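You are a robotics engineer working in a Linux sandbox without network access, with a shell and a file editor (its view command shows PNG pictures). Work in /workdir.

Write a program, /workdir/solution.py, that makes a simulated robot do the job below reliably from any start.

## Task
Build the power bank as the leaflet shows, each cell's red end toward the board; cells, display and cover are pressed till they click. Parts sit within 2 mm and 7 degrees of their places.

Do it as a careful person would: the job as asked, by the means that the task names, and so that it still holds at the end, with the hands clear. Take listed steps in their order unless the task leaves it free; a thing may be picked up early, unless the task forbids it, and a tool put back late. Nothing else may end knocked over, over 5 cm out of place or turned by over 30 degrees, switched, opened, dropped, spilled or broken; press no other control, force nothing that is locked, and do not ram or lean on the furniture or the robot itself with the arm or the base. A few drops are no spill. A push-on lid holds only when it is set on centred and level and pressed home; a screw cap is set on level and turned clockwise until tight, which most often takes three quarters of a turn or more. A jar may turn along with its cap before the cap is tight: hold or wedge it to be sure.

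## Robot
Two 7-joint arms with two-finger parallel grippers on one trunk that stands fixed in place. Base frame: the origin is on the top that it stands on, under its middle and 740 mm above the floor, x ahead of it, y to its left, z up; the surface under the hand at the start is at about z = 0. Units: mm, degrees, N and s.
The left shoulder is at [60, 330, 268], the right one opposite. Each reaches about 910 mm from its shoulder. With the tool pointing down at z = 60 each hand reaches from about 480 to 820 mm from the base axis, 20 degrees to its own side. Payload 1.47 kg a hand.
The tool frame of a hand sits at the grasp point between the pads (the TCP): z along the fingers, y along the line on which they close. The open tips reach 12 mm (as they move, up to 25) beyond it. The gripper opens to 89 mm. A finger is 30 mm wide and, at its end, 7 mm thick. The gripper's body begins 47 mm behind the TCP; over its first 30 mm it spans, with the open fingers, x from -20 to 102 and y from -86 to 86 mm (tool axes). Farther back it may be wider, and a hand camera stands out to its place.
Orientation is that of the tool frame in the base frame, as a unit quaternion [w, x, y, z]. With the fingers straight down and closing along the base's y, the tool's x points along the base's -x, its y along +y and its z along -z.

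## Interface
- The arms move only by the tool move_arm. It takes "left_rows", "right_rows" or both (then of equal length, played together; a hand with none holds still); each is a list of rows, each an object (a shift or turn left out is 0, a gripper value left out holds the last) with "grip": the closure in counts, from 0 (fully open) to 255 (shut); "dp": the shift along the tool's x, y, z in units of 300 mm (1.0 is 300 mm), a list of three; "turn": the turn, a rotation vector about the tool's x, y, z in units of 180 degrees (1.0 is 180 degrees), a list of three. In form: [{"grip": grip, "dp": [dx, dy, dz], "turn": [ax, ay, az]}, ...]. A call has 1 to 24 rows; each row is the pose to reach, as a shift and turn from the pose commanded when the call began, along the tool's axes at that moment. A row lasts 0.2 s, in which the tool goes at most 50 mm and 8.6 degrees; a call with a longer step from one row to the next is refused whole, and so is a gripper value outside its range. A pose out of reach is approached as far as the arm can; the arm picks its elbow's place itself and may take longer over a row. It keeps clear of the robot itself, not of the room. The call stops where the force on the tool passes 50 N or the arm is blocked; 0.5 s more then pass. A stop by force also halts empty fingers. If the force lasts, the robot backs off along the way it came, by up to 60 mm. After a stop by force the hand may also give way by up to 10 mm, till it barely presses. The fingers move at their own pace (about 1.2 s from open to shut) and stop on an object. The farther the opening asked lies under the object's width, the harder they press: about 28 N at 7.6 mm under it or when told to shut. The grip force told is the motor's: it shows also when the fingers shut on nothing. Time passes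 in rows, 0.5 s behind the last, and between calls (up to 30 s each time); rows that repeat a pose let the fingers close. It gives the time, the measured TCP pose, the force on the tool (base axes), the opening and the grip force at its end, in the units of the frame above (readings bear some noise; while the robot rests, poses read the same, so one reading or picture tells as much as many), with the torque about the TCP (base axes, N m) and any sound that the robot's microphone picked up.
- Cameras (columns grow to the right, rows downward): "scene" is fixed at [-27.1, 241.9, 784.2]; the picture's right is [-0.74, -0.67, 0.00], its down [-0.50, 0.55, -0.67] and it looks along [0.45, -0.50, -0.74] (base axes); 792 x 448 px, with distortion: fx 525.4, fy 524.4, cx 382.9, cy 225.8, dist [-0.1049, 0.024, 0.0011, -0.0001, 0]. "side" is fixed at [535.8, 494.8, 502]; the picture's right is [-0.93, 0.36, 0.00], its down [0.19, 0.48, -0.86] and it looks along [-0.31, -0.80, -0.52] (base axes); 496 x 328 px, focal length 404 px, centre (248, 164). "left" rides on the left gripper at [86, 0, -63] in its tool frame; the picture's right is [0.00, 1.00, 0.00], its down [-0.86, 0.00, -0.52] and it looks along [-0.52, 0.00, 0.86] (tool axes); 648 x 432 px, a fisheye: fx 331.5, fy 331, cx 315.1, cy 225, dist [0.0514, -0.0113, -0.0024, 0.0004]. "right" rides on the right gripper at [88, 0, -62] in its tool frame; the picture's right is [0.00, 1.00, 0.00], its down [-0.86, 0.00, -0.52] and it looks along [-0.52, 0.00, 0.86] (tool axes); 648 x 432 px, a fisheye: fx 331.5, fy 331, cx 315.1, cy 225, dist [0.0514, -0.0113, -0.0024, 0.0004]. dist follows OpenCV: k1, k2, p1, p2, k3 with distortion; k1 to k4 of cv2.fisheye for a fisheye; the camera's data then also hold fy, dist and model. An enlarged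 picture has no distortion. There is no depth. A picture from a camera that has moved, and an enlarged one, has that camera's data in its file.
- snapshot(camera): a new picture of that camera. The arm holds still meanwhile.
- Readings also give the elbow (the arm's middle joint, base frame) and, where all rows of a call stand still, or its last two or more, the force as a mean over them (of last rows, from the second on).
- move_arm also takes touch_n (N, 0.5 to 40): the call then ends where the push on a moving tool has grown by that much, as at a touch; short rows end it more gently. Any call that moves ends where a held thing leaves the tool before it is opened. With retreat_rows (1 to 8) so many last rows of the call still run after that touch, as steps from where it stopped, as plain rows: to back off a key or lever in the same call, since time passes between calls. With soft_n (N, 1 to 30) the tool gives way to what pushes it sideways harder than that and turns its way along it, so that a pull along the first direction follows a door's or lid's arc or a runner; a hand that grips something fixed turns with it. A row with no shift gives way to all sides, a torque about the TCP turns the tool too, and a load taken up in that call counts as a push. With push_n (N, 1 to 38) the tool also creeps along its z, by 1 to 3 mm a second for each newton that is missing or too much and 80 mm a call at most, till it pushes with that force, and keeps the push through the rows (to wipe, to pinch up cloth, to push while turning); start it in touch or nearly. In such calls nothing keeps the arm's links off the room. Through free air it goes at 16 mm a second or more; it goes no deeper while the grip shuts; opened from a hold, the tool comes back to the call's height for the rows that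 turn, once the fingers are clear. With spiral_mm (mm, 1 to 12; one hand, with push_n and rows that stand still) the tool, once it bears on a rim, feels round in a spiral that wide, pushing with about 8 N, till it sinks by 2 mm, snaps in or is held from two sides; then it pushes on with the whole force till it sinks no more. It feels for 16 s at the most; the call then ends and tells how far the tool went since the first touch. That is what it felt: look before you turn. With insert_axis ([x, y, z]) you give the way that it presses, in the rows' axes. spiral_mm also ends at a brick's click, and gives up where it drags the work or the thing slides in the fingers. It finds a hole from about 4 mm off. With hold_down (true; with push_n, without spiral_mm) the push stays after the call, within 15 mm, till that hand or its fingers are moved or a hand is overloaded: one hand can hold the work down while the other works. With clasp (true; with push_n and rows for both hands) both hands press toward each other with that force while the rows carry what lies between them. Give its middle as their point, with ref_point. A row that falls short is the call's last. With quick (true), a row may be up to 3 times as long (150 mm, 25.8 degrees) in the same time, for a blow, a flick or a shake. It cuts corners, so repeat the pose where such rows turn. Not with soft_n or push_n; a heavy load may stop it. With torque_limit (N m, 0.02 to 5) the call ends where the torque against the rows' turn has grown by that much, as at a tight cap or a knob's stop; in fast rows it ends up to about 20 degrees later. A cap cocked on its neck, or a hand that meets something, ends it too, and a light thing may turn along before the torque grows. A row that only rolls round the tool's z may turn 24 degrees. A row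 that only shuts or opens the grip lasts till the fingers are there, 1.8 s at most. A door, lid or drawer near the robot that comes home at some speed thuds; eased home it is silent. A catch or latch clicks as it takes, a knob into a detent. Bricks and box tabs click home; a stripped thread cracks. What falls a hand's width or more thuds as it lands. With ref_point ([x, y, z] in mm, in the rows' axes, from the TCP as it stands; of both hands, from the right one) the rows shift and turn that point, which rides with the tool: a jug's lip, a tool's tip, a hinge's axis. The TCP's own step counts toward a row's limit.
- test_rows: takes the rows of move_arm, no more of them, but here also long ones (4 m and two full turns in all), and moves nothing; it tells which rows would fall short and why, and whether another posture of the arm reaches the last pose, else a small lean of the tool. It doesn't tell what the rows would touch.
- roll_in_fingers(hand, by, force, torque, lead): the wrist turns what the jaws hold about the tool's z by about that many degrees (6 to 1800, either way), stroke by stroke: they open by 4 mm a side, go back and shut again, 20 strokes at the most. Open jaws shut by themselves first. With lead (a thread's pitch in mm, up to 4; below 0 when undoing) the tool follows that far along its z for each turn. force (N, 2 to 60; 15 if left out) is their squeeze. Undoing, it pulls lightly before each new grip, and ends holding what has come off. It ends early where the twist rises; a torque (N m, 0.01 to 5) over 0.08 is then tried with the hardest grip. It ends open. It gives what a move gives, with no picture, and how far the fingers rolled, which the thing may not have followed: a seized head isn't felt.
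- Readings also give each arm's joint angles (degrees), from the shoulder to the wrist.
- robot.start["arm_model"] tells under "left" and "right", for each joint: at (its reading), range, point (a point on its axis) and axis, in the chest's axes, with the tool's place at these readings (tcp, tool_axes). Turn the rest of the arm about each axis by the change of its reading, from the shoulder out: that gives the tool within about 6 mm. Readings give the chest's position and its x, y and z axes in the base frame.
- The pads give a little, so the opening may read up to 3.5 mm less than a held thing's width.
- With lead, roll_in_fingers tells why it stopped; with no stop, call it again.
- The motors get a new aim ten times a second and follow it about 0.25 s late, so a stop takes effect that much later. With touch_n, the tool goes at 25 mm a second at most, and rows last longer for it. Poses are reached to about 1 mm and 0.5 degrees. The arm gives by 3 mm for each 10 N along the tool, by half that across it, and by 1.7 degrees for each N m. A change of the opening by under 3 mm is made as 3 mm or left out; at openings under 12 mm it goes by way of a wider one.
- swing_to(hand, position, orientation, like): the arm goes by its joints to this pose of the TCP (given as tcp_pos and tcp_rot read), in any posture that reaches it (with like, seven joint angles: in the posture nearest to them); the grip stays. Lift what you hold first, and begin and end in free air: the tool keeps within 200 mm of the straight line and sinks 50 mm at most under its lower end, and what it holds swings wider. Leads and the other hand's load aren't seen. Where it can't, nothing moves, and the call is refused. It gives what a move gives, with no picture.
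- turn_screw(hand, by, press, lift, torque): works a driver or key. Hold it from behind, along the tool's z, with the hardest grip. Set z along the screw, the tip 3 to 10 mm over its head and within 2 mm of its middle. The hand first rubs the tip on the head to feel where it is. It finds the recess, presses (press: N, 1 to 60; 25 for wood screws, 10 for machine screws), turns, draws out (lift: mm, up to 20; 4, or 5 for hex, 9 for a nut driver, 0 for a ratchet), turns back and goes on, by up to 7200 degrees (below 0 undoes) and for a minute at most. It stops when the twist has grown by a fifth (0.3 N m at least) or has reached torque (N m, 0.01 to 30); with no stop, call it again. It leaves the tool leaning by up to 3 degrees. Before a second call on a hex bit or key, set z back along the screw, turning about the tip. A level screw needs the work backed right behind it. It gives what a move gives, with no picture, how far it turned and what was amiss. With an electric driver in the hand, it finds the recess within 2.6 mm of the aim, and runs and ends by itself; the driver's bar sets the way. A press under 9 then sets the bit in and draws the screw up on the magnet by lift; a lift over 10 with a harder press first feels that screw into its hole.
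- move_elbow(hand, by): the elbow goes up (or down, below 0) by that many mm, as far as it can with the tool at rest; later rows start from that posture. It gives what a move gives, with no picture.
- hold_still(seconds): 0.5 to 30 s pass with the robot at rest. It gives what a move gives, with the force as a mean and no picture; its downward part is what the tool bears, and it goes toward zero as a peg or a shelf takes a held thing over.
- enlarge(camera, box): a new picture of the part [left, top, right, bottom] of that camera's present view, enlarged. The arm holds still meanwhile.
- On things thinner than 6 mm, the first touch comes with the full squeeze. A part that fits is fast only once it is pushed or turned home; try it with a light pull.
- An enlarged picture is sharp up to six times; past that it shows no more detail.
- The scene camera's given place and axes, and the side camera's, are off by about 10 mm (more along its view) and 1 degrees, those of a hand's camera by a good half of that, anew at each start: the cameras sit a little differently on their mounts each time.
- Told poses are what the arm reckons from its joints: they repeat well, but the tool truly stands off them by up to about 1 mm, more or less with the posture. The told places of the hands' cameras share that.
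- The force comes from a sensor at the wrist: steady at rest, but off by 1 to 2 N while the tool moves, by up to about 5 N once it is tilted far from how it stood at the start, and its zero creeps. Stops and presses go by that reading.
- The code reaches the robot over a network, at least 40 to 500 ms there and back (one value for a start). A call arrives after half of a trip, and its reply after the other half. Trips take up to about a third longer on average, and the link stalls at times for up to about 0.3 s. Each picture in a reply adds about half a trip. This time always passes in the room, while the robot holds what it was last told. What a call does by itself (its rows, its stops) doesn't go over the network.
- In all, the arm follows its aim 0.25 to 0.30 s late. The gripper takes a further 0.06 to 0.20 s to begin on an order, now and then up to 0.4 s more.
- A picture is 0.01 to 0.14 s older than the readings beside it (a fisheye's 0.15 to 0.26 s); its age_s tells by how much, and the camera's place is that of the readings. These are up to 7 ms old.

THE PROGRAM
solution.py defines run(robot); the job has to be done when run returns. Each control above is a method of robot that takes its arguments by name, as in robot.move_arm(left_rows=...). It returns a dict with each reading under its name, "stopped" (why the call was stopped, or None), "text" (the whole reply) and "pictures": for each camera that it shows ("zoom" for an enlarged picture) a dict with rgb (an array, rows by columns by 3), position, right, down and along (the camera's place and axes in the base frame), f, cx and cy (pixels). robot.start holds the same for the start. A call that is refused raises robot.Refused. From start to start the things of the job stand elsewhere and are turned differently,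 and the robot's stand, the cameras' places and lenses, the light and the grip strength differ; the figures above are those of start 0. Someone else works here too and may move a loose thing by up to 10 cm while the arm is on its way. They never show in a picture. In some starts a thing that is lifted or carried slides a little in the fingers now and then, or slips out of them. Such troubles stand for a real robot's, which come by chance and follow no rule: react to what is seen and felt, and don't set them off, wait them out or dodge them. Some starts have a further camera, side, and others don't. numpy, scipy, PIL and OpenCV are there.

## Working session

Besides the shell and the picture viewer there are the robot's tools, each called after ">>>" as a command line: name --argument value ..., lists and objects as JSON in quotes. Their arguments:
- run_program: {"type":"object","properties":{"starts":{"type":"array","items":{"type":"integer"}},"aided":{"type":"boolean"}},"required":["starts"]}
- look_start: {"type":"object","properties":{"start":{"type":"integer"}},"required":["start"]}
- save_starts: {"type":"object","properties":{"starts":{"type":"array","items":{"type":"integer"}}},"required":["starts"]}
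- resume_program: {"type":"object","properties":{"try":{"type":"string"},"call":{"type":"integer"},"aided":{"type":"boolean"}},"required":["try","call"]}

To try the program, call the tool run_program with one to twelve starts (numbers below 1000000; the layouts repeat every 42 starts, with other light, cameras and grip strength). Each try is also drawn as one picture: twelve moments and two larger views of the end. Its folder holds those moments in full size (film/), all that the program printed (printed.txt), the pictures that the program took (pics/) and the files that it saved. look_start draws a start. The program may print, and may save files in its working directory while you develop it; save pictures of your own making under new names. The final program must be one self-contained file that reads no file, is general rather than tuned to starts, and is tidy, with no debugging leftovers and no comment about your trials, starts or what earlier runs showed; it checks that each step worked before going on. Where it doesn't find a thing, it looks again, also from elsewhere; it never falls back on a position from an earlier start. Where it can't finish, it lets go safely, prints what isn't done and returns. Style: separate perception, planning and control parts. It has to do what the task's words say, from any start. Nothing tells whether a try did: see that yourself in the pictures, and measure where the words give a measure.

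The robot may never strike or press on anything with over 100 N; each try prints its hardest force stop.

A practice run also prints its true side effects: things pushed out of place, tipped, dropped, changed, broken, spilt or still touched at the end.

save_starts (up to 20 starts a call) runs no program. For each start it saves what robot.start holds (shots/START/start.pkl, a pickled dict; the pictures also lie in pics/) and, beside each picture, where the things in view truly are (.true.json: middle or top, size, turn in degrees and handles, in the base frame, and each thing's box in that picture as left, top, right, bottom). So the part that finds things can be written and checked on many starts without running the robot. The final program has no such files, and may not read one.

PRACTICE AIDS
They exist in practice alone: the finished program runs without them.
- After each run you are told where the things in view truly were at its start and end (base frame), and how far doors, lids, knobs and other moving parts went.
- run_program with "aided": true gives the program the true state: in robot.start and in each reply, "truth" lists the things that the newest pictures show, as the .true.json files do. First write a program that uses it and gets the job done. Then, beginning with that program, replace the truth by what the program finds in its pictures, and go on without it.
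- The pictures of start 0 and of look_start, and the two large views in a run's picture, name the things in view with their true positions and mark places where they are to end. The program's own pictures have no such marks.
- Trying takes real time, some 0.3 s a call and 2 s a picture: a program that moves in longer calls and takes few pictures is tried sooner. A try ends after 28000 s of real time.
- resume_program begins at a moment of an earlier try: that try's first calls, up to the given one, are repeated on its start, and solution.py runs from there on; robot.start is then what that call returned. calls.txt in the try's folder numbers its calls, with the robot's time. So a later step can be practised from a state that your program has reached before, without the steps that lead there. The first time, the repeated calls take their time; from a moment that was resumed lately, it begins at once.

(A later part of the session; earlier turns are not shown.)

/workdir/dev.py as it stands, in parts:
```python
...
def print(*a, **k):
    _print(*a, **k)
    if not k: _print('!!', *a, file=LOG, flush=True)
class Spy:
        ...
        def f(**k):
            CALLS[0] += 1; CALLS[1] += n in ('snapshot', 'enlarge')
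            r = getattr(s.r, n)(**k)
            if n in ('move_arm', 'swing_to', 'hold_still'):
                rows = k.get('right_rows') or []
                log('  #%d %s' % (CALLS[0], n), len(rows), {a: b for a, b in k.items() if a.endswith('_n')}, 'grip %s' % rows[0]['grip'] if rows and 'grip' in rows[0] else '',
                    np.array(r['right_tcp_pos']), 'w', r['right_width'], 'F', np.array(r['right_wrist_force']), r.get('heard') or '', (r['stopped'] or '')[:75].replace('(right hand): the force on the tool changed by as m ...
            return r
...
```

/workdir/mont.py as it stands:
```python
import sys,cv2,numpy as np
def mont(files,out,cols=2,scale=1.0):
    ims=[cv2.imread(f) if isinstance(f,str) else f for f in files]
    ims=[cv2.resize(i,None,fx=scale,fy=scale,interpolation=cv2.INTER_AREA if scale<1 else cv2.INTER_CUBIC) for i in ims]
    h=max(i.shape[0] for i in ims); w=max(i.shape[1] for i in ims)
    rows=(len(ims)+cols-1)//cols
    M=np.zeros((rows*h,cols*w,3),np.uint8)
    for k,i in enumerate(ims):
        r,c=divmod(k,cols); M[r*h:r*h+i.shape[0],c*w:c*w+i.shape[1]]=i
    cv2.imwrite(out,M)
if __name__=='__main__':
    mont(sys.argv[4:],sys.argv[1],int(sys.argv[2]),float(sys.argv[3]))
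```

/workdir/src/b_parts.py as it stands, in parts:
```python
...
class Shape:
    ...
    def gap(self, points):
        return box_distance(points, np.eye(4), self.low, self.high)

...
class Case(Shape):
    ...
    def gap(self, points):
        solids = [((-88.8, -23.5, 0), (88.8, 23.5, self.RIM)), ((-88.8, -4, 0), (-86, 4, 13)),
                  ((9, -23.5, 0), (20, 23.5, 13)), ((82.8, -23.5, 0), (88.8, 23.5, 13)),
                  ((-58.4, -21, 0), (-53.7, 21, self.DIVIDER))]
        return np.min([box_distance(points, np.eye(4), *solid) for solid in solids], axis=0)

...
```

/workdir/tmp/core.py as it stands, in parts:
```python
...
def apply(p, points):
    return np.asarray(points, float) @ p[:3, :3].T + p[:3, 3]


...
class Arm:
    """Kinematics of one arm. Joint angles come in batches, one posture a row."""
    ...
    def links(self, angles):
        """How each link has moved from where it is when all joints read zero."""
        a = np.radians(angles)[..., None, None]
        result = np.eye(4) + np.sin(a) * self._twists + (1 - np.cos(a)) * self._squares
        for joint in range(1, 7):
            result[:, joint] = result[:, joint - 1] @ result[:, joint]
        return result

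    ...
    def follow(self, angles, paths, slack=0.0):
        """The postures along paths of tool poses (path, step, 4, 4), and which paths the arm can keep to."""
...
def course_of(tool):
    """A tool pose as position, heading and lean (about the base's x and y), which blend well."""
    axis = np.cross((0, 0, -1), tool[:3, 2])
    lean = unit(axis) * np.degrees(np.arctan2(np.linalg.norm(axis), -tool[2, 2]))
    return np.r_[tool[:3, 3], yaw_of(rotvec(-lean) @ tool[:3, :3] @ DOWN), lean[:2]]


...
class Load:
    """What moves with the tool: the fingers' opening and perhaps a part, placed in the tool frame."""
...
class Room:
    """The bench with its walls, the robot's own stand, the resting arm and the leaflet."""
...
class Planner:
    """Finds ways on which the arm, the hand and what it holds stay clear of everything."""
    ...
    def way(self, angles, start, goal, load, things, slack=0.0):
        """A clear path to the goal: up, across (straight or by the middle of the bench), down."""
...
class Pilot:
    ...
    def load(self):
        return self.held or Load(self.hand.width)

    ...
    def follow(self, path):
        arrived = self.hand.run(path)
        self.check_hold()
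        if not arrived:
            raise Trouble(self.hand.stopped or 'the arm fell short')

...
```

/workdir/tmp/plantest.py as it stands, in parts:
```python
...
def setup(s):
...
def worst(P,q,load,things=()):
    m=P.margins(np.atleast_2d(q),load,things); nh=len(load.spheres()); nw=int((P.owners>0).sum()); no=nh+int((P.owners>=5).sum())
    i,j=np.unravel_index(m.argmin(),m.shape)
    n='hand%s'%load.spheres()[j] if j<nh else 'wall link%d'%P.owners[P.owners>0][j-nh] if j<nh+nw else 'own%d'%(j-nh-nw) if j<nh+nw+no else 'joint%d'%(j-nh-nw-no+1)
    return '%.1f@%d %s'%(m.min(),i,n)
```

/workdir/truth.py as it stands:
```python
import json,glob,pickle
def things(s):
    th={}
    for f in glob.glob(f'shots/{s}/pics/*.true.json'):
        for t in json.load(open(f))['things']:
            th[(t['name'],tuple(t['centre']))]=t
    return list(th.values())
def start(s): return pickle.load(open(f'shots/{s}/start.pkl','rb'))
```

>>> run_program --starts '[1,4,5,6,7,8]'

```text
start 1: the program ran to its end; ended at 400 s after 296 calls; force stops 0; side effects: none; picture: runs/024_start1/film.png
truly, at the start (base frame, mm): power bank case middle [268.0, -78.0, 9.0], turned -24.0 degrees; charger board middle [294.0, 80.0, 14.0], turned -114.0 degrees; purple cell middle [187.0, -334.0, 9.0], turned -56.0 degrees; purple cell middle [472.0, -270.0, 11.0], turned 36.0 degrees; purple cell middle [470.0, -376.0, 11.0], turned -97.0 degrees; purple cell middle [313.0, -168.0, 12.0], turned 180.0 degrees; charge display middle [362.0, 50.0, 14.0], turned -114.0 degrees; power bank cover middle [323.0, -220.0, 9.0], turned 0.0 degrees; cell mat middle [399.0, -323.0, 4.0], turned -90.0 degrees; power bank leaflet middle [643.0, -185.0, 133.0], turned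 -88.0 degrees; black work mat middle [397.0, -127.0, 2.0], turned -91.0 degrees; small parts mat middle [325.0, 66.0, 5.0], turned -114.0 degrees; scrap tray middle [399.0, 213.0, 11.0], turned -90.0 degrees
truly, at the end (base frame, mm): power bank case middle [272.0, -76.0, 9.0], turned -24.0 degrees; charger board middle [207.0, -46.0, 11.0], turned -24.0 degrees; purple cell middle [322.0, -86.0, 14.0], turned -24.0 degrees; purple cell middle [258.0, -57.0, 13.0], turned -24.0 degrees; purple cell middle [313.0, -106.0, 14.0], turned -24.0 degrees; purple cell middle [249.0, -77.0, 13.0], turned -24.0 degrees; charge display middle [211.0, -48.0, 16.0], turned -24.0 degrees; power bank cover middle [272.0, -76.0, 19.0], turned -24.0 degrees; black work mat middle [398.0, -127.0, 2.0], turned -91.0 degrees; small parts mat middle [325.0, 66.0, 5.0], turned -114.0 degrees; scrap tray middle [399.0, 213.0, 11.0], turned -90.0 degrees; cell mat middle [398.0, -323.0, 4.0], turned -90.0 degrees; power bank leaflet middle [643.0, -185.0, 133.0], turned -88.0 degrees; phone cover middle [369.0, 398.0, 29.0], turned -90.0 degrees; blue battery middle [429.0, 590.0, 14.0], turned -90.0 degrees; green parts mat middle [389.0, 590.0, 5.0], turned -90.0 degrees
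display: the display did not click
The power bank is built.
calls 296 pictures 84 cpu 40

start 4: the program ran to its end; ended at 356 s after 264 calls; force stops 0; side effects: none; picture: runs/024_start4/film.png
truly, at the start (base frame, mm): power bank case middle [313.0, -127.0, 10.0], turned -94.0 degrees; charger board middle [349.0, 44.0, 14.0], turned -87.0 degrees; purple cell middle [323.0, -261.0, 9.0], turned 172.0 degrees; purple cell middle [191.0, -84.0, 9.0], turned 13.0 degrees; purple cell middle [203.0, -156.0, 9.0], turned 85.0 degrees; purple cell middle [457.0, -117.0, 9.0], turned -101.0 degrees; charge display middle [423.0, 48.0, 14.0], turned -87.0 degrees; power bank cover middle [405.0, -132.0, 10.0], turned -94.0 degrees; power bank leaflet middle [595.0, -139.0, 133.0], turned -93.0 degrees; cell mat middle [349.0, -323.0, 4.0], turned -90.0 degrees; small parts mat middle [383.0, 46.0, 5.0], turned -87.0 degrees; black work mat middle [355.0, -129.0, 2.0], turned -94.0 degrees; scrap tray middle [349.0, 213.0, 11.0], turned -90.0 degrees
truly, at the end (base frame, mm): power bank case middle [315.0, -124.0, 9.0], turned -94.0 degrees; charger board middle [319.0, -53.0, 14.0], turned -94.0 degrees; purple cell middle [301.0, -174.0, 14.0], turned -94.0 degrees; purple cell middle [323.0, -175.0, 14.0], turned -94.0 degrees; purple cell middle [305.0, -103.0, 14.0], turned -93.0 degrees; purple cell middle [328.0, -104.0, 14.0], turned -94.0 degrees; charge display middle [319.0, -58.0, 19.0], turned -94.0 degrees; power bank cover middle [315.0, -124.0, 20.0], turned -94.0 degrees; black work mat middle [356.0, -129.0, 2.0], turned -94.0 degrees; small parts mat middle [383.0, 46.0, 5.0], turned -87.0 degrees; power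 bank leaflet middle [595.0, -139.0, 133.0], turned -93.0 degrees; scrap tray middle [349.0, 213.0, 11.0], turned -90.0 degrees; cell mat middle [349.0, -323.0, 4.0], turned -90.0 degrees; phone cover middle [319.0, 398.0, 29.0], turned -90.0 degrees; orange phone leaflet middle [583.0, 398.0, 133.0], turned -90.0 degrees; green parts mat middle [339.0, 590.0, 5.0], turned -90.0 degrees
cover: the fingers met something on the way to the cover
The power bank is built.
calls 264 pictures 76 cpu 23

start 5: the program ran to its end; ended at 928 s after 524 calls; force stops 0; side effects: none; picture: runs/024_start5/film.png
truly, at the start (base frame, mm): power bank case middle [436.0, -197.0, 10.0], turned -19.0 degrees; charger board middle [387.0, 81.0, 14.0], turned -99.0 degrees; purple cell middle [470.0, -44.0, 12.0], turned 156.0 degrees; purple cell middle [149.0, -394.0, 9.0], turned -45.0 degrees; purple cell middle [236.0, -289.0, 9.0], turned -68.0 degrees; purple cell middle [437.0, -393.0, 11.0], turned 52.0 degrees; charge display middle [460.0, 69.0, 14.0], turned -99.0 degrees; power bank cover middle [229.0, -149.0, 7.0], turned -96.0 degrees; small parts mat middle [420.0, 76.0, 5.0], turned -99.0 degrees; scrap tray middle [399.0, 213.0, 11.0], turned -90.0 degrees; cell mat middle [433.0, -334.0, 4.0], turned -99.0 degrees; black work mat middle [417.0, -133.0, 2.0], turned -88.0 degrees; power bank leaflet middle [652.0, -143.0, 133.0], turned -90.0 degrees; phone cover middle [369.0, 398.0, 29.0], turned -90.0 degrees; orange phone leaflet middle [633.0, 398.0, 133.0], turned -90.0 degrees
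truly, at the end (base frame, mm): power bank case middle [439.0, -197.0, 10.0], turned -20.0 degrees; charger board middle [372.0, -174.0, 14.0], turned -19.0 degrees; purple cell middle [483.0, -224.0, 14.0], turned -20.0 degrees; purple cell middle [149.0, -394.0, 9.0], turned -45.0 degrees; purple cell middle [423.0, -180.0, 14.0], turned -19.0 degrees; purple cell middle [416.0, -201.0, 14.0], turned -20.0 degrees; charge display middle [376.0, -175.0, 19.0], turned -20.0 degrees; power bank cover middle [229.0, -149.0, 7.0], turned -96.0 degrees; black work mat middle [417.0, -133.0, 2.0], turned -88.0 degrees; small parts mat middle [420.0, 76.0, 5.0], turned -99.0 degrees; scrap tray middle [399.0, 213.0, 11.0], turned -90.0 degrees; power bank leaflet middle [652.0, -143.0, 133.0], turned -90.0 degrees; cell mat middle [433.0, -334.0, 4.0], turned -99.0 degrees; phone cover middle [369.0, 398.0, 29.0], turned -90.0 degrees; blue battery middle [429.0, 590.0, 14.0], turned -90.0 degrees; green parts mat middle [389.0, 590.0, 5.0], turned -90.0 degrees
cell: the cell does not go down into its seat
cell: the arm fell short
cell: the arm fell short
cell: the arm fell short
cell: the arm fell short
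cell: the arm fell short
cell: the arm fell short
cell: the arm fell short
cell: the cell is not seen where it was
cell: the arm fell short
cell: the arm fell short
cell: the arm fell short
cell: the arm fell short
cell: the arm fell short
cell: the arm fell short
cell: the arm fell short
cell: the arm fell short
cell: the arm fell short
cell: there is no way to take the cell
cell: the arm fell short
cell: the arm fell short
cell: the arm fell short
cell: the arm fell short
Not built in: cell, cover
calls 524 pictures 151 cpu 110

start 6: the program ran to its end; ended at 563 s after 366 calls; force stops 0; side effects: none; picture: runs/024_start6/film.png
truly, at the start (base frame, mm): power bank case middle [268.0, -147.0, 8.0], turned 1.0 degrees; charger board middle [296.0, 87.0, 14.0], turned -98.0 degrees; purple cell middle [234.0, -251.0, 9.0], turned -149.0 degrees; purple cell middle [382.0, -443.0, 9.0], turned 32.0 degrees; purple cell middle [552.0, -369.0, 9.0], turned -24.0 degrees; purple cell middle [238.0, -54.0, 9.0], turned -177.0 degrees; charge display middle [369.0, 77.0, 14.0], turned -98.0 degrees; power bank cover middle [408.0, -132.0, 10.0], turned -81.0 degrees; power bank leaflet middle [631.0, -62.0, 133.0], turned -86.0 degrees; cell mat middle [399.0, -323.0, 4.0], turned -90.0 degrees; black work mat middle [413.0, -152.0, 2.0], turned -90.0 degrees; small parts mat middle [330.0, 82.0, 5.0], turned -98.0 degrees; scrap tray middle [399.0, 213.0, 11.0], turned -90.0 degrees; orange phone leaflet middle [633.0, 398.0, 133.0], turned -90.0 degrees
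truly, at the end (base frame, mm): power bank case middle [268.0, -143.0, 8.0], turned 0.0 degrees; charger board middle [197.0, -143.0, 11.0], turned 0.0 degrees; purple cell middle [247.0, -154.0, 12.0], turned -1.0 degrees; purple cell middle [318.0, -154.0, 14.0], turned 0.0 degrees; purple cell middle [318.0, -132.0, 14.0], turned 0.0 degrees; purple cell middle [247.0, -132.0, 12.0], turned -1.0 degrees; charge display middle [201.0, -143.0, 16.0], turned 0.0 degrees; power bank cover middle [268.0, -143.0, 18.0], turned 0.0 degrees; black work mat middle [414.0, -152.0, 2.0], turned -90.0 degrees; small parts mat middle [330.0, 82.0, 5.0], turned -98.0 degrees; power bank leaflet middle [631.0, -62.0, 133.0], turned -86.0 degrees; scrap tray middle [399.0, 213.0, 11.0], turned -90.0 degrees; cell mat middle [399.0, -323.0, 4.0], turned -90.0 degrees; phone cover middle [369.0, 398.0, 29.0], turned -90.0 degrees; blue battery middle [429.0, 590.0, 14.0], turned -90.0 degrees; green parts mat middle [389.0, 590.0, 5.0], turned -90.0 degrees
board: stopped in row 24 (right hand): the arm was blocked (forearm on something outside); the commanded pose is now the measured one
board: stopped in row 24 (right hand): the arm was blocked (forearm on something outside); the commanded pose is now the measured one
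board: stopped in row 24 (right hand): the arm was blocked (forearm on something outside); the commanded pose is now the measured one
board: stopped in row 4 (right hand): the arm was blocked (forearm on something outside); the commanded pose is now the measured one
The power bank is built.
calls 366 pictures 104 cpu 38

start 7: the program ran to its end; ended at 379 s after 249 calls; force stops 0; side effects: none; picture: runs/024_start7/film.png
truly, at the start (base frame, mm): power bank case middle [325.0, -150.0, 10.0], turned -89.0 degrees; charger board middle [249.0, 72.0, 14.0], turned -116.0 degrees; purple cell middle [233.0, -421.0, 9.0], turned -168.0 degrees; purple cell middle [109.0, -225.0, 9.0], turned 32.0 degrees; purple cell middle [430.0, -270.0, 12.0], turned -50.0 degrees; purple cell middle [197.0, -90.0, 9.0], turned 156.0 degrees; charge display middle [316.0, 40.0, 14.0], turned -116.0 degrees; power bank cover middle [417.0, -148.0, 10.0], turned -89.0 degrees; power bank leaflet middle [578.0, -109.0, 133.0], turned -90.0 degrees; black work mat middle [367.0, -149.0, 2.0], turned -89.0 degrees; small parts mat middle [280.0, 58.0, 5.0], turned -116.0 degrees; cell mat middle [349.0, -323.0, 4.0], turned -90.0 degrees; scrap tray middle [349.0, 213.0, 11.0], turned -90.0 degrees; orange phone leaflet middle [583.0, 398.0, 133.0], turned -90.0 degrees
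truly, at the end (base frame, mm): power bank case middle [327.0, -149.0, 9.0], turned -89.0 degrees; charger board middle [326.0, -78.0, 14.0], turned -89.0 degrees; purple cell middle [339.0, -199.0, 14.0], turned -89.0 degrees; purple cell middle [317.0, -199.0, 14.0], turned -89.0 degrees; purple cell middle [338.0, -128.0, 14.0], turned -89.0 degrees; purple cell middle [316.0, -128.0, 14.0], turned -89.0 degrees; charge display middle [326.0, -82.0, 19.0], turned -88.0 degrees; power bank cover middle [327.0, -149.0, 20.0], turned -89.0 degrees; black work mat middle [368.0, -149.0, 2.0], turned -89.0 degrees; small parts mat middle [280.0, 58.0, 5.0], turned -116.0 degrees; power bank leaflet middle [578.0, -109.0, 133.0], turned -90.0 degrees; scrap tray middle [349.0, 213.0, 11.0], turned -90.0 degrees; cell mat middle [349.0, -323.0, 4.0], turned -90.0 degrees; phone cover middle [319.0, 398.0, 29.0], turned -90.0 degrees; orange phone leaflet middle [583.0, 398.0, 133.0], turned -90.0 degrees
The power bank is built.
calls 249 pictures 73 cpu 22

start 8: the program ran to its end; ended at 457 s after 301 calls; force stops 0; side effects: none; picture: runs/024_start8/film.png
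truly, at the start (base frame, mm): power bank case middle [277.0, -181.0, 8.0], turned 62.0 degrees; charger board middle [407.0, 67.0, 14.0], turned -87.0 degrees; purple cell middle [377.0, -416.0, 9.0], turned -160.0 degrees; purple cell middle [531.0, -222.0, 9.0], turned 93.0 degrees; purple cell middle [237.0, -342.0, 9.0], turned -102.0 degrees; purple cell middle [413.0, -155.0, 12.0], turned 60.0 degrees; charge display middle [481.0, 71.0, 14.0], turned -87.0 degrees; power bank cover middle [411.0, -44.0, 9.0], turned 3.0 degrees; small parts mat middle [441.0, 69.0, 5.0], turned -87.0 degrees; black work mat middle [404.0, -138.0, 2.0], turned -90.0 degrees; power bank leaflet middle [647.0, -174.0, 133.0], turned -92.0 degrees; scrap tray middle [399.0, 213.0, 11.0], turned -90.0 degrees; cell mat middle [399.0, -323.0, 4.0], turned -90.0 degrees
truly, at the end (base frame, mm): power bank case middle [277.0, -179.0, 8.0], turned 61.0 degrees; charger board middle [242.0, -242.0, 11.0], turned 61.0 degrees; purple cell middle [311.0, -141.0, 14.0], turned 61.0 degrees; purple cell middle [292.0, -130.0, 13.0], turned 61.0 degrees; purple cell middle [277.0, -203.0, 13.0], turned 61.0 degrees; purple cell middle [257.0, -192.0, 12.0], turned 60.0 degrees; charge display middle [244.0, -238.0, 17.0], turned 61.0 degrees; power bank cover middle [277.0, -179.0, 19.0], turned 61.0 degrees; black work mat middle [404.0, -138.0, 2.0], turned -90.0 degrees; small parts mat middle [441.0, 69.0, 5.0], turned -87.0 degrees; scrap tray middle [399.0, 213.0, 11.0], turned -90.0 degrees; cell mat middle [399.0, -323.0, 4.0], turned -90.0 degrees; power bank leaflet middle [647.0, -174.0, 133.0], turned -92.0 degrees; phone cover middle [369.0, 398.0, 29.0], turned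 -90.0 degrees; green parts mat middle [389.0, 590.0, 5.0], turned -90.0 degrees; orange phone leaflet middle [633.0, 398.0, 133.0], turned -90.0 degrees
board: the views of the case disagree
The power bank is built.
calls 301 pictures 87 cpu 35
```

```bash
cd /workdir && grep -n "!!" runs/024_start6/log.txt | cut -c1-120; grep -v "scan\|span 12" runs/024_start6/log.txt | sed -n 1,110p | cut -c1-210 | grep -v "hold_still"
```

```text
33:!! board: stopped in row 24 (right hand): the arm was blocked (forearm on something outside); the commanded pose is n
59:!! board: stopped in row 24 (right hand): the arm was blocked (forearm on something outside); the commanded pose is n
85:!! board: stopped in row 24 (right hand): the arm was blocked (forearm on something outside); the commanded pose is n
185:!! board: stopped in row 4 (right hand): the arm was blocked (forearm on something outside); the commanded pose is n
556:!! The power bank is built.
  #3 move_arm 0 {}  [ 279.4 -369.2  278.3] w 88.8 F [ 0.   0.  -0.2]    
  #4 move_arm 24 {}  [ 295.  -166.   294.7] w 88.8 F [ 0.1  0.1 -0.2]   [  1 -43  24 139  16  82  34] 
  #5 move_arm 9 {}  [300.9 -89.7 299.7] w 88.8 F [ 0.   0.3 -0.1]   [ 17 -30  22 130  11  78 -11] 
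> sweep
  snapshot p2 (300.7 -89.9 299.5 | 179.8 0.2 44.7)
< sweep 1.3s leaflet 0.00 None
  #9 move_arm 23 {}  [ 280.9 -102.1  102.5] w 88.8 F [ 0.3  0.4 -0.2]   [-49 -34 101 131  14  74 136] 
  fit p4 calibrate case span 16 q 0.97 n 739 (264.7 -144.9 -1.5 | -0.6 -1.3 1.5) d [-8.3  5.  -4.1 -0.7  0.6 -0. ]
  #12 move_arm 9 {}  [ 290.1 -185.6  105.7] w 88.8 F [-0.3  0.2 -0.3]   [ -5 -31  30 164  39  52  58] 
  fit p5 calibrate case span 16 q 0.96 n 594 (263.4 -146.0 0.7 | -0.5 -1.5 1.5) d [-9.6  3.9 -1.9 -0.6  0.3  0. ]
  #15 move_arm 9 {}  [ 231.9 -125.5  102.7] w 88.8 F [-0.7  0.3  0.2]   [ 14 -48  71 166  15  44  91] 
  fit p6 calibrate case span 16 q 0.97 n 739 (265.3 -149.4 -1.3 | -0.4 -1.9 1.5) d [-7.9  0.4 -4.  -0.5 -0.1 -0. ]
  #18 move_arm 12 {}  [ 283.6 -140.1  113.6] w 88.8 F [-0.2  0.1 -0.5]   [ 25 -26  17 161  10  44  -7] 
  fit p7 calibrate case span 16 q 0.94 n 644 (269.6 -151.5 0.0 | 0.4 -2.1 1.5) d [-3.6 -1.8 -2.8  0.3 -0.2  0. ]
  #21 move_arm 4 {}  [335.8 -49.8  99.3] w 88.8 F [-0.1  0.2 -0.3]    
  #22 swing_to 0 {}  [335.3 -49.9 100.1] w 88.8 F [-0.2  0.2 -0.2]   [ -5  -4  51 143   5  39  -4] [ -5.  -4.  50. 143.   5.  39.  -4.]
  #23 move_arm 11 {}  [ 288.3 -194.6  102.8] w 88.8 F [-0.5 -0.2 -0.6]   [   4  -21    2  164   44   56 -135] 
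  fit p8 calibrate case span 16 q 0.97 n 739 (272.9 -146.2 -1.3 | 0.6 -1.7 1.3) d [-0.1  3.4 -4.2  0.5  0.1 -0.2]
  #26 move_arm 12 {}  [ 319.8 -150.1  102.2] w 88.8 F [ 0.7  0.2 -0.9]   [  13    8   12  130   13   74 -162] 
  fit p9 calibrate case span 16 q 0.96 n 739 (269.5 -142.6 -1.4 | 0.2 -1.1 1.4) d [-3.5  7.1 -4.2  0.1  0.8 -0.1]
  #29 move_arm 20 {}  [334.3 -49.7 100.5] w 88.8 F [-0.1  0.1 -0.2]   [ 24  -3  22 144   2  39  -1] 
  #30 swing_to 0 {}  [335.1 -49.5  99.9] w 88.8 F [ 0.   0.3 -0.3]   [-35 -14  81 143  21  42 -16] [-36. -16.  82. 142.  24.  42. -18.]
  #31 move_arm 24 {}  [ 235.5 -138.5  105.1] w 88.8 F [-0.5  0.3 -0.1]  stopped in row 24 (right hand): the arm was blocked (forearm [  32  -44   32  175   14   37 -133] 
!! board: stopped in row 24 (right hand): the arm was blocked (forearm on something outside); the commanded pose is now the measured one
  #32 move_arm 24 {}  [ 330.2 -150.   105.3] w 88.8 F [ 0.   0.4 -0.4]   [ -6 -21  41 155  20  42 -22] 
  #33 move_arm 24 {}  [ 290.5 -112.6  102.1] w 88.8 F [-0.1  0.7 -0.1]   [-43 -43  91 136  26  72 125] 
  #34 move_arm 1 {}  [ 281.4 -103.3  102.8] w 88.8 F [ 0.5  0.7 -0.3]    
  fit p10 calibrate case span 16 q 0.97 n 739 (264.7 -144.8 -1.6 | -0.6 -1.2 1.5) d [-8.4  5.1 -4.2 -0.7  0.6 -0. ]
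  #37 move_arm 9 {}  [ 290.6 -186.1  106.4] w 88.8 F [-0.2  0.1 -0.4]   [-13 -34  37 164  44  55  54] 
  fit p11 calibrate case span 16 q 0.96 n 595 (263.6 -146.1 0.7 | -0.4 -1.5 1.5) d [-9.4  3.8 -1.9 -0.5  0.3  0. ]
  #40 move_arm 9 {}  [ 232.  -125.2  103.4] w 88.8 F [-0.5  0.2  0.2]   [ 14 -48  71 166  16  45  90] 
  fit p12 calibrate case span 16 q 0.97 n 739 (265.6 -149.4 -1.3 | -0.4 -1.9 1.5) d [-7.5  0.4 -4.  -0.5 -0.1 -0. ]
  #43 move_arm 12 {}  [ 284.2 -140.5  113.2] w 88.8 F [ 0.1  0.5 -0.2]   [ 24 -25  17 161  10  44  -8] 
  fit p13 calibrate case span 16 q 0.92 n 640 (269.3 -151.6 -0.1 | 0.4 -2.1 1.5) d [-3.8 -1.9 -2.9  0.3 -0.2  0. ]
  #46 move_arm 4 {}  [335.  -49.1  99.8] w 88.8 F [ 0.1  0.3 -0.2]    
  #47 swing_to 0 {}  [335.7 -50.   99.6] w 88.8 F [ 0.  -0.1 -0.2]   [ -1  -3  46 143   4  39  -3] [ -5.  -4.  50. 143.   5.  39.  -4.]
  #48 move_arm 11 {}  [ 288.2 -194.6  103.5] w 88.8 F [-0.4  0.  -0.7]   [   3  -21    4  164   44   56 -135] 
  fit p14 calibrate case span 16 q 0.97 n 739 (273.0 -146.3 -1.5 | 0.6 -1.8 1.3) d [-0.   3.3 -4.4  0.5  0.1 -0.2]
  #51 move_arm 12 {}  [ 320.3 -150.1  102.8] w 88.8 F [ 0.5  0.2 -0.8]   [  12    8   13  131   13   74 -162] 
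  fit p15 calibrate case span 16 q 0.97 n 739 (269.6 -142.6 -1.4 | 0.2 -1.1 1.3) d [-3.3  7.1 -4.2  0.1  0.8 -0.1]
  #54 move_arm 20 {}  [335.4 -49.6  99.9] w 88.8 F [ 0.   0.2 -0.2]   [ 23  -3  23 143   1  39  -1] 
  #55 swing_to 0 {}  [334.4 -49.9  99.8] w 88.8 F [ 0.1  0.2 -0.1]   [-35 -14  81 142  21  42 -16] [-36. -16.  82. 142.  24.  42. -18.]
  #56 move_arm 24 {}  [ 235.5 -139.3  104.6] w 88.8 F [-0.2  0.2  0. ]  stopped in row 24 (right hand): the arm was blocked (forearm [  32  -44   32  175   15   37 -134] 
!! board: stopped in row 24 (right hand): the arm was blocked (forearm on something outside); the commanded pose is now the measured one
  #57 move_arm 24 {}  [ 330.  -150.1  104.2] w 88.8 F [ 0.2  0.2 -0.2]   [ -5 -20  41 156  20  42 -25] 
  #58 move_arm 24 {}  [ 300.6 -121.8  103. ] w 88.8 F [ 0.6  0.1 -0.2]   [-38 -41  84 141  29  66 120] 
  #59 move_arm 2 {}  [ 281.3 -103.4  103.1] w 88.8 F [ 0.6  0.2 -0.2]    
  fit p16 calibrate case span 16 q 0.97 n 739 (264.8 -145.1 -1.2 | -0.6 -1.3 1.5) d [-8.3  4.7 -3.9 -0.7  0.6 -0. ]
  #62 move_arm 9 {}  [ 290.4 -185.6  105.8] w 88.8 F [ 0.   0.2 -0.4]   [-14 -33  38 163  44  55  55] 
  fit p17 calibrate case span 16 q 0.96 n 594 (263.4 -146.0 0.6 | -0.5 -1.5 1.5) d [-9.6  3.9 -2.  -0.6  0.3  0. ]
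  #65 move_arm 9 {}  [ 231.9 -126.5  103.1] w 88.8 F [-0.4  0.2  0.3]   [ 14 -48  70 166  15  44  90] 
  fit p18 calibrate case span 16 q 0.97 n 739 (265.3 -149.2 -1.3 | -0.4 -1.9 1.5) d [-7.8  0.6 -4.  -0.5 -0.1 -0. ]
  #68 move_arm 12 {}  [ 283.4 -139.7  112.8] w 88.8 F [ 0.4  0.4 -0.1]   [ 25 -25  16 161  10  44  -7] 
  fit p19 calibrate case span 16 q 0.94 n 644 (269.5 -151.4 -0.2 | 0.4 -2.1 1.6) d [-3.6 -1.7 -3.   0.3 -0.2  0.1]
  #71 move_arm 4 {}  [335.5 -49.5 100.3] w 88.8 F [ 0.1  0.1 -0.1]    
  #72 swing_to 0 {}  [335.  -50.2 100. ] w 88.8 F [ 0.4  0.2 -0.1]   [ -4  -4  50 143   5  39  -4] [ -5.  -4.  50. 143.   5.  39.  -4.]
  #73 move_arm 11 {}  [ 288.6 -194.1  103.1] w 88.8 F [-0.3 -0.2 -0.8]   [   2  -21    4  164   44   56 -135] 
  fit p20 calibrate case span 16 q 0.97 n 739 (272.8 -146.5 -1.6 | 0.6 -1.8 1.3) d [-0.3  3.2 -4.5  0.5  0.1 -0.2]
  #76 move_arm 12 {}  [ 320.6 -149.2  102.1] w 88.8 F [ 0.8  0.2 -0.8]   [  12    8   14  130   12   74 -162] 
  fit p21 calibrate case span 16 q 0.97 n 739 (269.5 -142.5 -1.3 | 0.3 -1.1 1.3) d [-3.4  7.2 -4.1  0.2  0.7 -0.2]
  #79 move_arm 20 {}  [334.5 -50.7 101.1] w 88.8 F [ 0.2  0.2 -0.2]   [ 22  -3  24 143   2  39  -2] 
  #80 swing_to 0 {}  [335. -50. 100.] w 88.8 F [ 0.4  0.3 -0.1]   [-35 -14  81 142  21  42 -16] [-36. -16.  82. 142.  24.  42. -18.]
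  #81 move_arm 24 {}  [ 235.9 -138.2  104.3] w 88.8 F [0.  0.2 0. ]  stopped in row 24 (right hand): the arm was blocked (forearm [  32  -43   32  175   14   37 -134] 
!! board: stopped in row 24 (right hand): the arm was blocked (forearm on something outside); the commanded pose is now the measured one
  #82 move_arm 24 {}  [ 329.9 -150.1  104.4] w 88.8 F [ 0.2  0.1 -0.4]   [ -5 -21  40 156  20  42 -26] 
  #83 move_arm 24 {}  [ 300.8 -121.9  102.7] w 88.8 F [ 0.6  0.3 -0.2]   [-39 -41  85 141  29  66 120] 
  #84 move_arm 2 {}  [ 281.  -102.7  103.1] w 88.8 F [ 0.4  0.5 -0.4]    
  fit p22 calibrate case span 16 q 0.97 n 739 (264.9 -145.1 -1.5 | -0.6 -1.3 1.5) d [-8.2  4.8 -4.2 -0.7  0.6 -0. ]
  #87 move_arm 9 {}  [ 290.3 -185.9  105.8] w 88.8 F [-0.2  0.1 -0.7]   [-14 -33  38 163  44  55  55] 
  fit p23 calibrate case span 16 q 0.97 n 595 (263.7 -146.1 0.7 | -0.5 -1.5 1.5) d [-9.3  3.8 -1.9 -0.6  0.3  0. ]
  #90 move_arm 9 {}  [ 232.4 -125.3  103.1] w 88.8 F [-0.3  0.4  0.2]   [ 14 -48  71 166  15  44  91] 
  fit p24 calibrate case span 16 q 0.97 n 739 (265.7 -149.3 -1.2 | -0.5 -1.9 1.5) d [-7.5  0.5 -3.9 -0.6 -0.1 -0. ]
  #93 move_arm 12 {}  [ 283.4 -140.2  112.3] w 88.8 F [-0.2  0.3 -0.3]   [ 26 -25  16 161  10  44  -7] 
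  fit p25 calibrate case span 16 q 0.93 n 644 (269.4 -151.6 0.1 | 0.4 -2.1 1.5) d [-3.7 -1.8 -2.6  0.3 -0.2  0. ]
  #96 move_arm 4 {}  [335.2 -49.3  99.8] w 88.8 F [ 0.1  0.2 -0.3]    
  #97 swing_to 0 {}  [335.4 -49.4  99.9] w 88.8 F [ 0.3  0.5 -0.2]   [ -7  -4  52 143   5  40  -4] [ -5.  -4.  50. 143.   5.  39.  -4.]
  #98 move_arm 11 {}  [ 288.5 -194.9  103.2] w 88.8 F [-0.3  0.1 -0.8]   [   3  -22    4  164   44   56 -135] 
  fit p26 calibrate case span 16 q 0.97 n 739 (272.8 -146.6 -1.3 | 0.6 -1.7 1.3) d [-0.3  3.  -4.2  0.5  0.1 -0.2]
  #101 move_arm 12 {}  [ 320.3 -149.8  102.6] w 88.8 F [ 0.7  0.  -1. ]   [  12    8   12  130   13   74 -162] 
  fit p27 calibrate case span 16 q 0.97 n 739 (269.7 -142.5 -1.4 | 0.2 -1.1 1.4) d [-3.2  7.2 -4.2  0.1  0.8 -0.1]
  #104 move_arm 20 {}  [334.  -50.3  99.8] w 88.8 F [ 0.1  0.2 -0.6]   [ 23  -3  23 144   2  39  -2] 
  #105 swing_to 0 {}  [335.3 -49.9  99.6] w 88.8 F [ 0.3  0.3 -0.2]   [-35 -14  81 142  21  42 -16] [-36. -16.  82. 142.  24.  42. -18.]
  #106 move_arm 24 {}  [ 231.9 -150.4  105.8] w 88.8 F [0.1 0.3 0. ]   [  32  -49   33  178   18   39 -136] 
  fit p28 calibrate case span 16 q 0.95 n 561 (271.7 -141.9 0.8 | 0.3 -0.8 1.7) d [-1.2  7.8 -2.   0.2  1.   0.2]
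```

View /workdir/runs/024_start6/film.png

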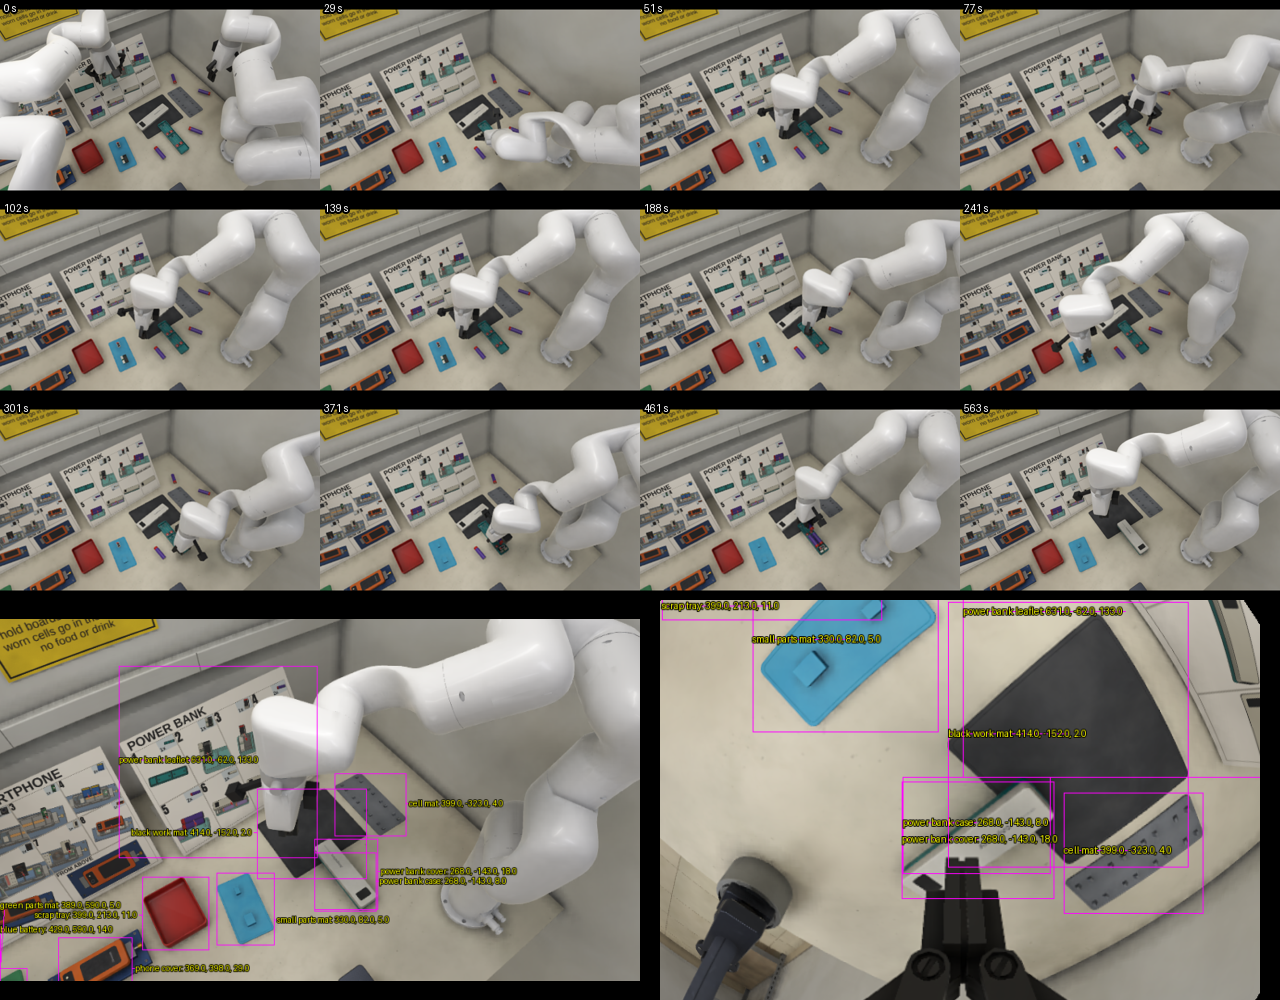

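```bash
cd /workdir && sed -n 170,190p runs/024_start6/log.txt | cut -c1-220 | grep -v "fit p"; cat tmp/plantest.py | head -40; cat > tmp/t7.py <<'E'
import sys; sys.path.insert(0,'tmp')
from plantest import *
import pickle
st=pickle.load(open('shots/6/start.pkl','rb'))
arm=Arm(st,'right'); P=Planner(arm,Room(arm.shoulder,Arm(st,'left').shoulder))
print(arm.shoulder)
for a in ([32,-44,32,175,14,37,-133],[32,-49,33,178,18,39,-136],[14,-48,71,166,15,44,91]):
    L=arm.links(np.array([a],float))[0]
    print(a, 'elbow', apply(L[3],arm.points[3]).round())
    for o,c,r in zip(P.owners,P.centres,P.radii):
        if 1<=o<=4:
            p=apply(L[o],c); print('   ',o,p.round(),r,'gap %.0f'%(P.room.gap(p)-r))
E
OMP_NUM_THREADS=1 python3 tmp/t7.py
```

```text
  #138 move_arm 24 {}  [ 328.8 -150.2   59.5] w 35.6 F [ 0.5  0.3 -0.4]   [  -1  -10   36  158   11   31 -148] 
  #139 move_arm 7 {}  [ 193.3 -149.4   56.8] w 35.6 F [ 0.3  0.4 -0.4]    
  #140 hold_still 0 {}  [ 193.2 -149.4   56.7] w 35.6 F [ 0.2  0.2 -0.3]    
  #143 move_arm 2 {}  [ 191.5 -149.    41.9] w 35.6 F [ 0.3  0.1 -0.3]    
  #144 hold_still 0 {}  [ 191.5 -148.9   42. ] w 35.6 F [ 0.2  0.2 -0.2]    
  #147 move_arm 2 {}  [ 191.8 -148.7   38.3] w 35.6 F [ 0.4  0.3 -0.2]    
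  #148 move_arm 3 {'touch_n': 4.0}  [ 191.3 -147.7   34.7] w 35.6 F [ 0.8 -0.5  2.4]    
  #149 move_arm 1 {} grip 139 [ 190.5 -148.4   34.4] w 40.0 F [0.1 0.1 0.6]    
  #150 move_arm 4 {}  [ 188.2 -137.7   66.5] w 40.0 F [ 0.4  0.4 -0.1]  stopped in row 4 (right hand): the arm was blocked (forearm   
!! board: stopped in row 4 (right hand): the arm was blocked (forearm on something outside); the commanded pose is now the measured one
> review
  #151 move_arm 1 {} grip 0 [ 188.1 -137.9   66.3] w 88.4 F [ 0.4  0.2 -0.2]    
  #152 move_arm 13 {}  [ 187.6 -125.5  109.7] w 88.4 F [ 0.4  0.3 -0.3]   [ 28 -44  36 169  30  53 -56] 
> sweep
  #153 hold_still 0 {}  [ 187.5 -125.7  109.4] w 88.4 F [ 0.4  0.3 -0.4]    
import sys,time; sys.path.insert(0,'.'); sys.path.insert(0,'tmp')
from full import *
from truth import things as tth, start
np.set_printoptions(precision=1,suppress=True,linewidth=200)
def tp(t):
    c=np.array(t['centre']); 
    if 'cell' not in t['name']: c[2]=t['foot_top_z'][0]
    else: c[2]=max(c[2],9.2)
    return pose(c,rot('z',t['yaw']))
SH={'purple cell':CELL,'power bank case':CASE,'power bank cover':COVER,'charger board':BOARD,'charge display':DISPLAY,'power bank leaflet':LEAFLET}
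def setup(s):
    d=start(s); arm=Arm(d,'right'); room=Room(arm.shoulder,Arm(d,'left').shoulder); T={}
    for t in tth(s):
        if t['name'] in SH:
            p=tp(t)
            if t['name'] in('power bank case','power bank cover'): p[2,3]=t['centre'][2]-6.8
            T.setdefault(SH[t['name']].name,[]).append(Thing(SH[t['name']],p))
    room.leaflet=T['leaflet'][0]
    return d,Planner(arm,room),T
def worst(P,q,load,things=()):
    m=P.margins(np.atleast_2d(q),load,things); nh=len(load.spheres()); nw=int((P.owners>0).sum()); no=nh+int((P.owners>=5).sum())
    i,j=np.unravel_index(m.argmin(),m.shape)
    n='hand%s'%load.spheres()[j] if j<nh else 'wall link%d'%P.owners[P.owners>0][j-nh] if j<nh+nw else 'own%d'%(j-nh-nw) if j<nh+nw+no else 'joint%d'%(j-nh-nw-no+1)
    return '%.1f@%d %s'%(m.min(),i,n)
[  60.1 -330.   267.9]
[32, -44, 32, 175, 14, 37, -133] elbow [-100. -397.  510.]
    1 [  26. -275.  268.] 52.0 gap 162
    1 [   0. -291.  299.] 52.0 gap 154
    1 [ -25. -307.  330.] 52.0 gap 138
    1 [ -51. -323.  361.] 52.0 gap 122
    1 [ -40. -393.  390.] 50.0 gap 54
    2 [ -67. -403.  432.] 52.0 gap 42
    2 [-100. -398.  509.] 52.0 gap 47
    3 [ -46. -433.  536.] 52.0 gap 12
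    3 [   6. -359.  516.] 52.0 gap 86
    3 [  13. -291.  476.] 52.0 gap 154
    4 [  40. -250.  422.] 46.0 gap 200
    4 [ 107. -244.  383.] 44.0 gap 209
    4 [ 147. -215.  340.] 42.0 gap 218
[32, -49, 33, 178, 18, 39, -136] elbow [-118. -408.  493.]
    1 [  26. -275.  268.] 52.0 gap 162
    1 [  -2. -292.  296.] 52.0 gap 153
    1 [ -30. -310.  325.] 52.0 gap 135
    1 [ -58. -327.  353.] 52.0 gap 118
    1 [ -49. -398.  379.] 50.0 gap 49
    2 [ -79. -410.  419.] 52.0 gap 35
    2 [-118. -408.  493.] 52.0 gap 37
    3 [ -66. -444.  523.] 52.0 gap 1
    3 [ -12. -370.  506.] 52.0 gap 75
    3 [  -3. -302.  466.] 52.0 gap 143
    4 [  28. -262.  413.] 46.0 gap 189
    4 [  96. -258.  375.] 44.0 gap 195
    4 [ 138. -230.  334.] 42.0 gap 212
[14, -48, 71, 166, 15, 44, 91] elbow [-152. -332.  477.]
    1 [  44. -267.  268.] 52.0 gap 157
    1 [  13. -275.  297.] 52.0 gap 165
    1 [ -18. -283.  326.] 52.0 gap 162
    1 [ -49. -290.  355.] 52.0 gap 155
    1 [ -63. -361.  382.] 50.0 gap 86
    2 [ -99. -360.  417.] 52.0 gap 85
    2 [-152. -332.  476.] 52.0 gap 113
    3 [-104. -343.  526.] 52.0 gap 102
    3 [ -64. -264.  498.] 52.0 gap 181
    3 [ -58. -209.  441.] 52.0 gap 130
    4 [ -23. -177.  385.] 46.0 gap 108
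    4 [  51. -162.  364.] 44.0 gap 123
    4 [  96. -136.  326.] 42.0 gap 128
```

```bash
cd /workdir && cat > tmp/t8.py <<'E'
import sys; sys.path.insert(0,'tmp')
from plantest import *
from fits import load
d,P,T=setup(6); P.room.leaflet=None
F=load('024_start6'); goal=[f for f in F if f['call']==28][0]['tool']
a0=np.array([-35,-14,81,142,21,42,-16.])
r=P.way(a0,P.hub,goal,Load(88.8),T['case'])
if r is None: r=P.way(a0,P.hub,goal,Load(88.8),T['case'],5)
print(len(r[0]),r[1])
post,k=P.arm.follow(a0,r[0][None])
for t,q in zip(r[0],post[0]): print(course_of(t),q,worst(P,q,Load(88.8)))
print(P.arm.limits.T)
E
OMP_NUM_THREADS=1 python3 tmp/t8.py; sed -n 1,3p runs/024_start6/calls.txt | cut -c1-300; sed -n 31,33p runs/024_start6/calls.txt | cut -c1-400; grep -c "" runs/024_start6/calls.txt; ls runs/024_start6
```

```text
21 [  27.75  -47.25   39.95  175.11   24.21   39.   -139.02]
[ 335.    -50.    100.   -134.47    0.      0.  ] [-34.78 -14.15  80.81 142.51  21.23  41.79 -15.95] 34.5@0 joint4
[ 334.5   -60.    100.56 -127.74    0.      0.  ] [-30.08 -14.28  75.29 143.98  21.03  41.67 -23.54] 33.0@0 joint4
[ 334.    -70.    101.12 -121.02    0.      0.  ] [-26.2  -14.95  70.55 145.38  21.43  41.74 -31.62] 31.6@0 joint4
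[ 333.5   -80.    101.68 -114.29    0.      0.  ] [-22.98 -15.81  66.42 146.72  21.97  41.88 -39.84] 30.3@0 joint4
[ 333.    -90.    102.24 -107.56    0.      0.  ] [-20.22 -16.73  62.71 148.04  22.45  42.05 -48.06] 29.0@0 joint4
[ 332.5  -100.    102.8  -100.83    0.      0.  ] [-17.79 -17.65  59.29 149.32  22.82  42.23 -56.23] 27.7@0 joint4
[ 332.   -110.    103.36  -94.1     0.      0.  ] [-15.63 -18.56  56.09 150.57  23.06  42.41 -64.35] 26.4@0 joint4
[ 331.5  -120.    103.92  -87.37    0.      0.  ] [-13.67 -19.46  53.04 151.79  23.16  42.59 -72.4 ] 25.2@0 joint4
[ 331.   -130.    104.48  -80.64    0.      0.  ] [-11.9  -20.33  50.11 152.99  23.12  42.77 -80.39] 24.0@0 joint4
[ 330.5  -140.    105.04  -73.91    0.      0.  ] [-10.27 -21.19  47.27 154.14  22.94  42.94 -88.33] 22.9@0 joint4
[ 330.   -150.    105.6   -67.18    0.      0.  ] [ -8.79 -22.03  44.5  155.27  22.63  43.12 -96.21] 21.7@0 joint4
[ 320.27 -148.84  105.6   -60.45   -0.03   -1.52] [  -5.31  -24.69   43.34  157.64   23.88   42.12 -102.1 ] 19.4@0 joint4
[ 310.54 -147.68  105.6   -53.72   -0.07   -3.03] [  -1.76  -27.29   42.29  159.95   24.84   41.2  -107.59] 17.0@0 joint4
[ 300.81 -146.52  105.6   -46.99   -0.1    -4.55] [   1.84  -29.83   41.37  162.19   25.53   40.37 -112.71] 14.8@0 joint4
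[ 291.08 -145.36  105.6   -40.26   -0.13   -6.07] [   5.47  -32.36   40.6   164.36   25.96   39.65 -117.46] 12.6@0 joint4
[ 281.35 -144.2   105.6   -33.53   -0.16   -7.59] [   9.13  -34.87   40.01  166.43   26.15   39.06 -121.86] 10.6@0 joint4
[ 271.62 -143.04  105.6   -26.8    -0.2    -9.1 ] [  12.81  -37.39   39.61  168.41   26.12   38.64 -125.91] 8.6@0 joint4
[ 261.89 -141.88  105.6   -20.07   -0.23  -10.62] [  16.5   -39.9    39.4   170.29   25.89   38.41 -129.63] 6.7@0 joint4
[ 252.16 -140.72  105.6   -13.34   -0.26  -12.14] [  20.22  -42.39   39.39  172.04   25.48   38.38 -133.04] 5.0@0 joint4
[ 242.43 -139.56  105.6    -6.61   -0.3   -13.66] [  23.97  -44.86   39.57  173.65   24.91   38.58 -136.16] 3.3@0 joint4
[ 232.7  -138.4   105.6     0.12   -0.33  -15.17] [  27.75  -47.25   39.95  175.11   24.21   39.   -139.02] 1.9@0 joint4
[[-175. -116. -175.   -3. -175.  -95. -175.]
 [ 175.  118.  175.  181.  175.  178.  175.]]
1 0.1 s snapshot
2 0.1 s snapshot
3 5.4 s move_arm
31 60.2 s move_arm
32 65.8 s move_arm
33 71.2 s move_arm
366
calls.txt
film
film.png
fits.pkl
log.txt
pics
printed.txt
solution.py
```

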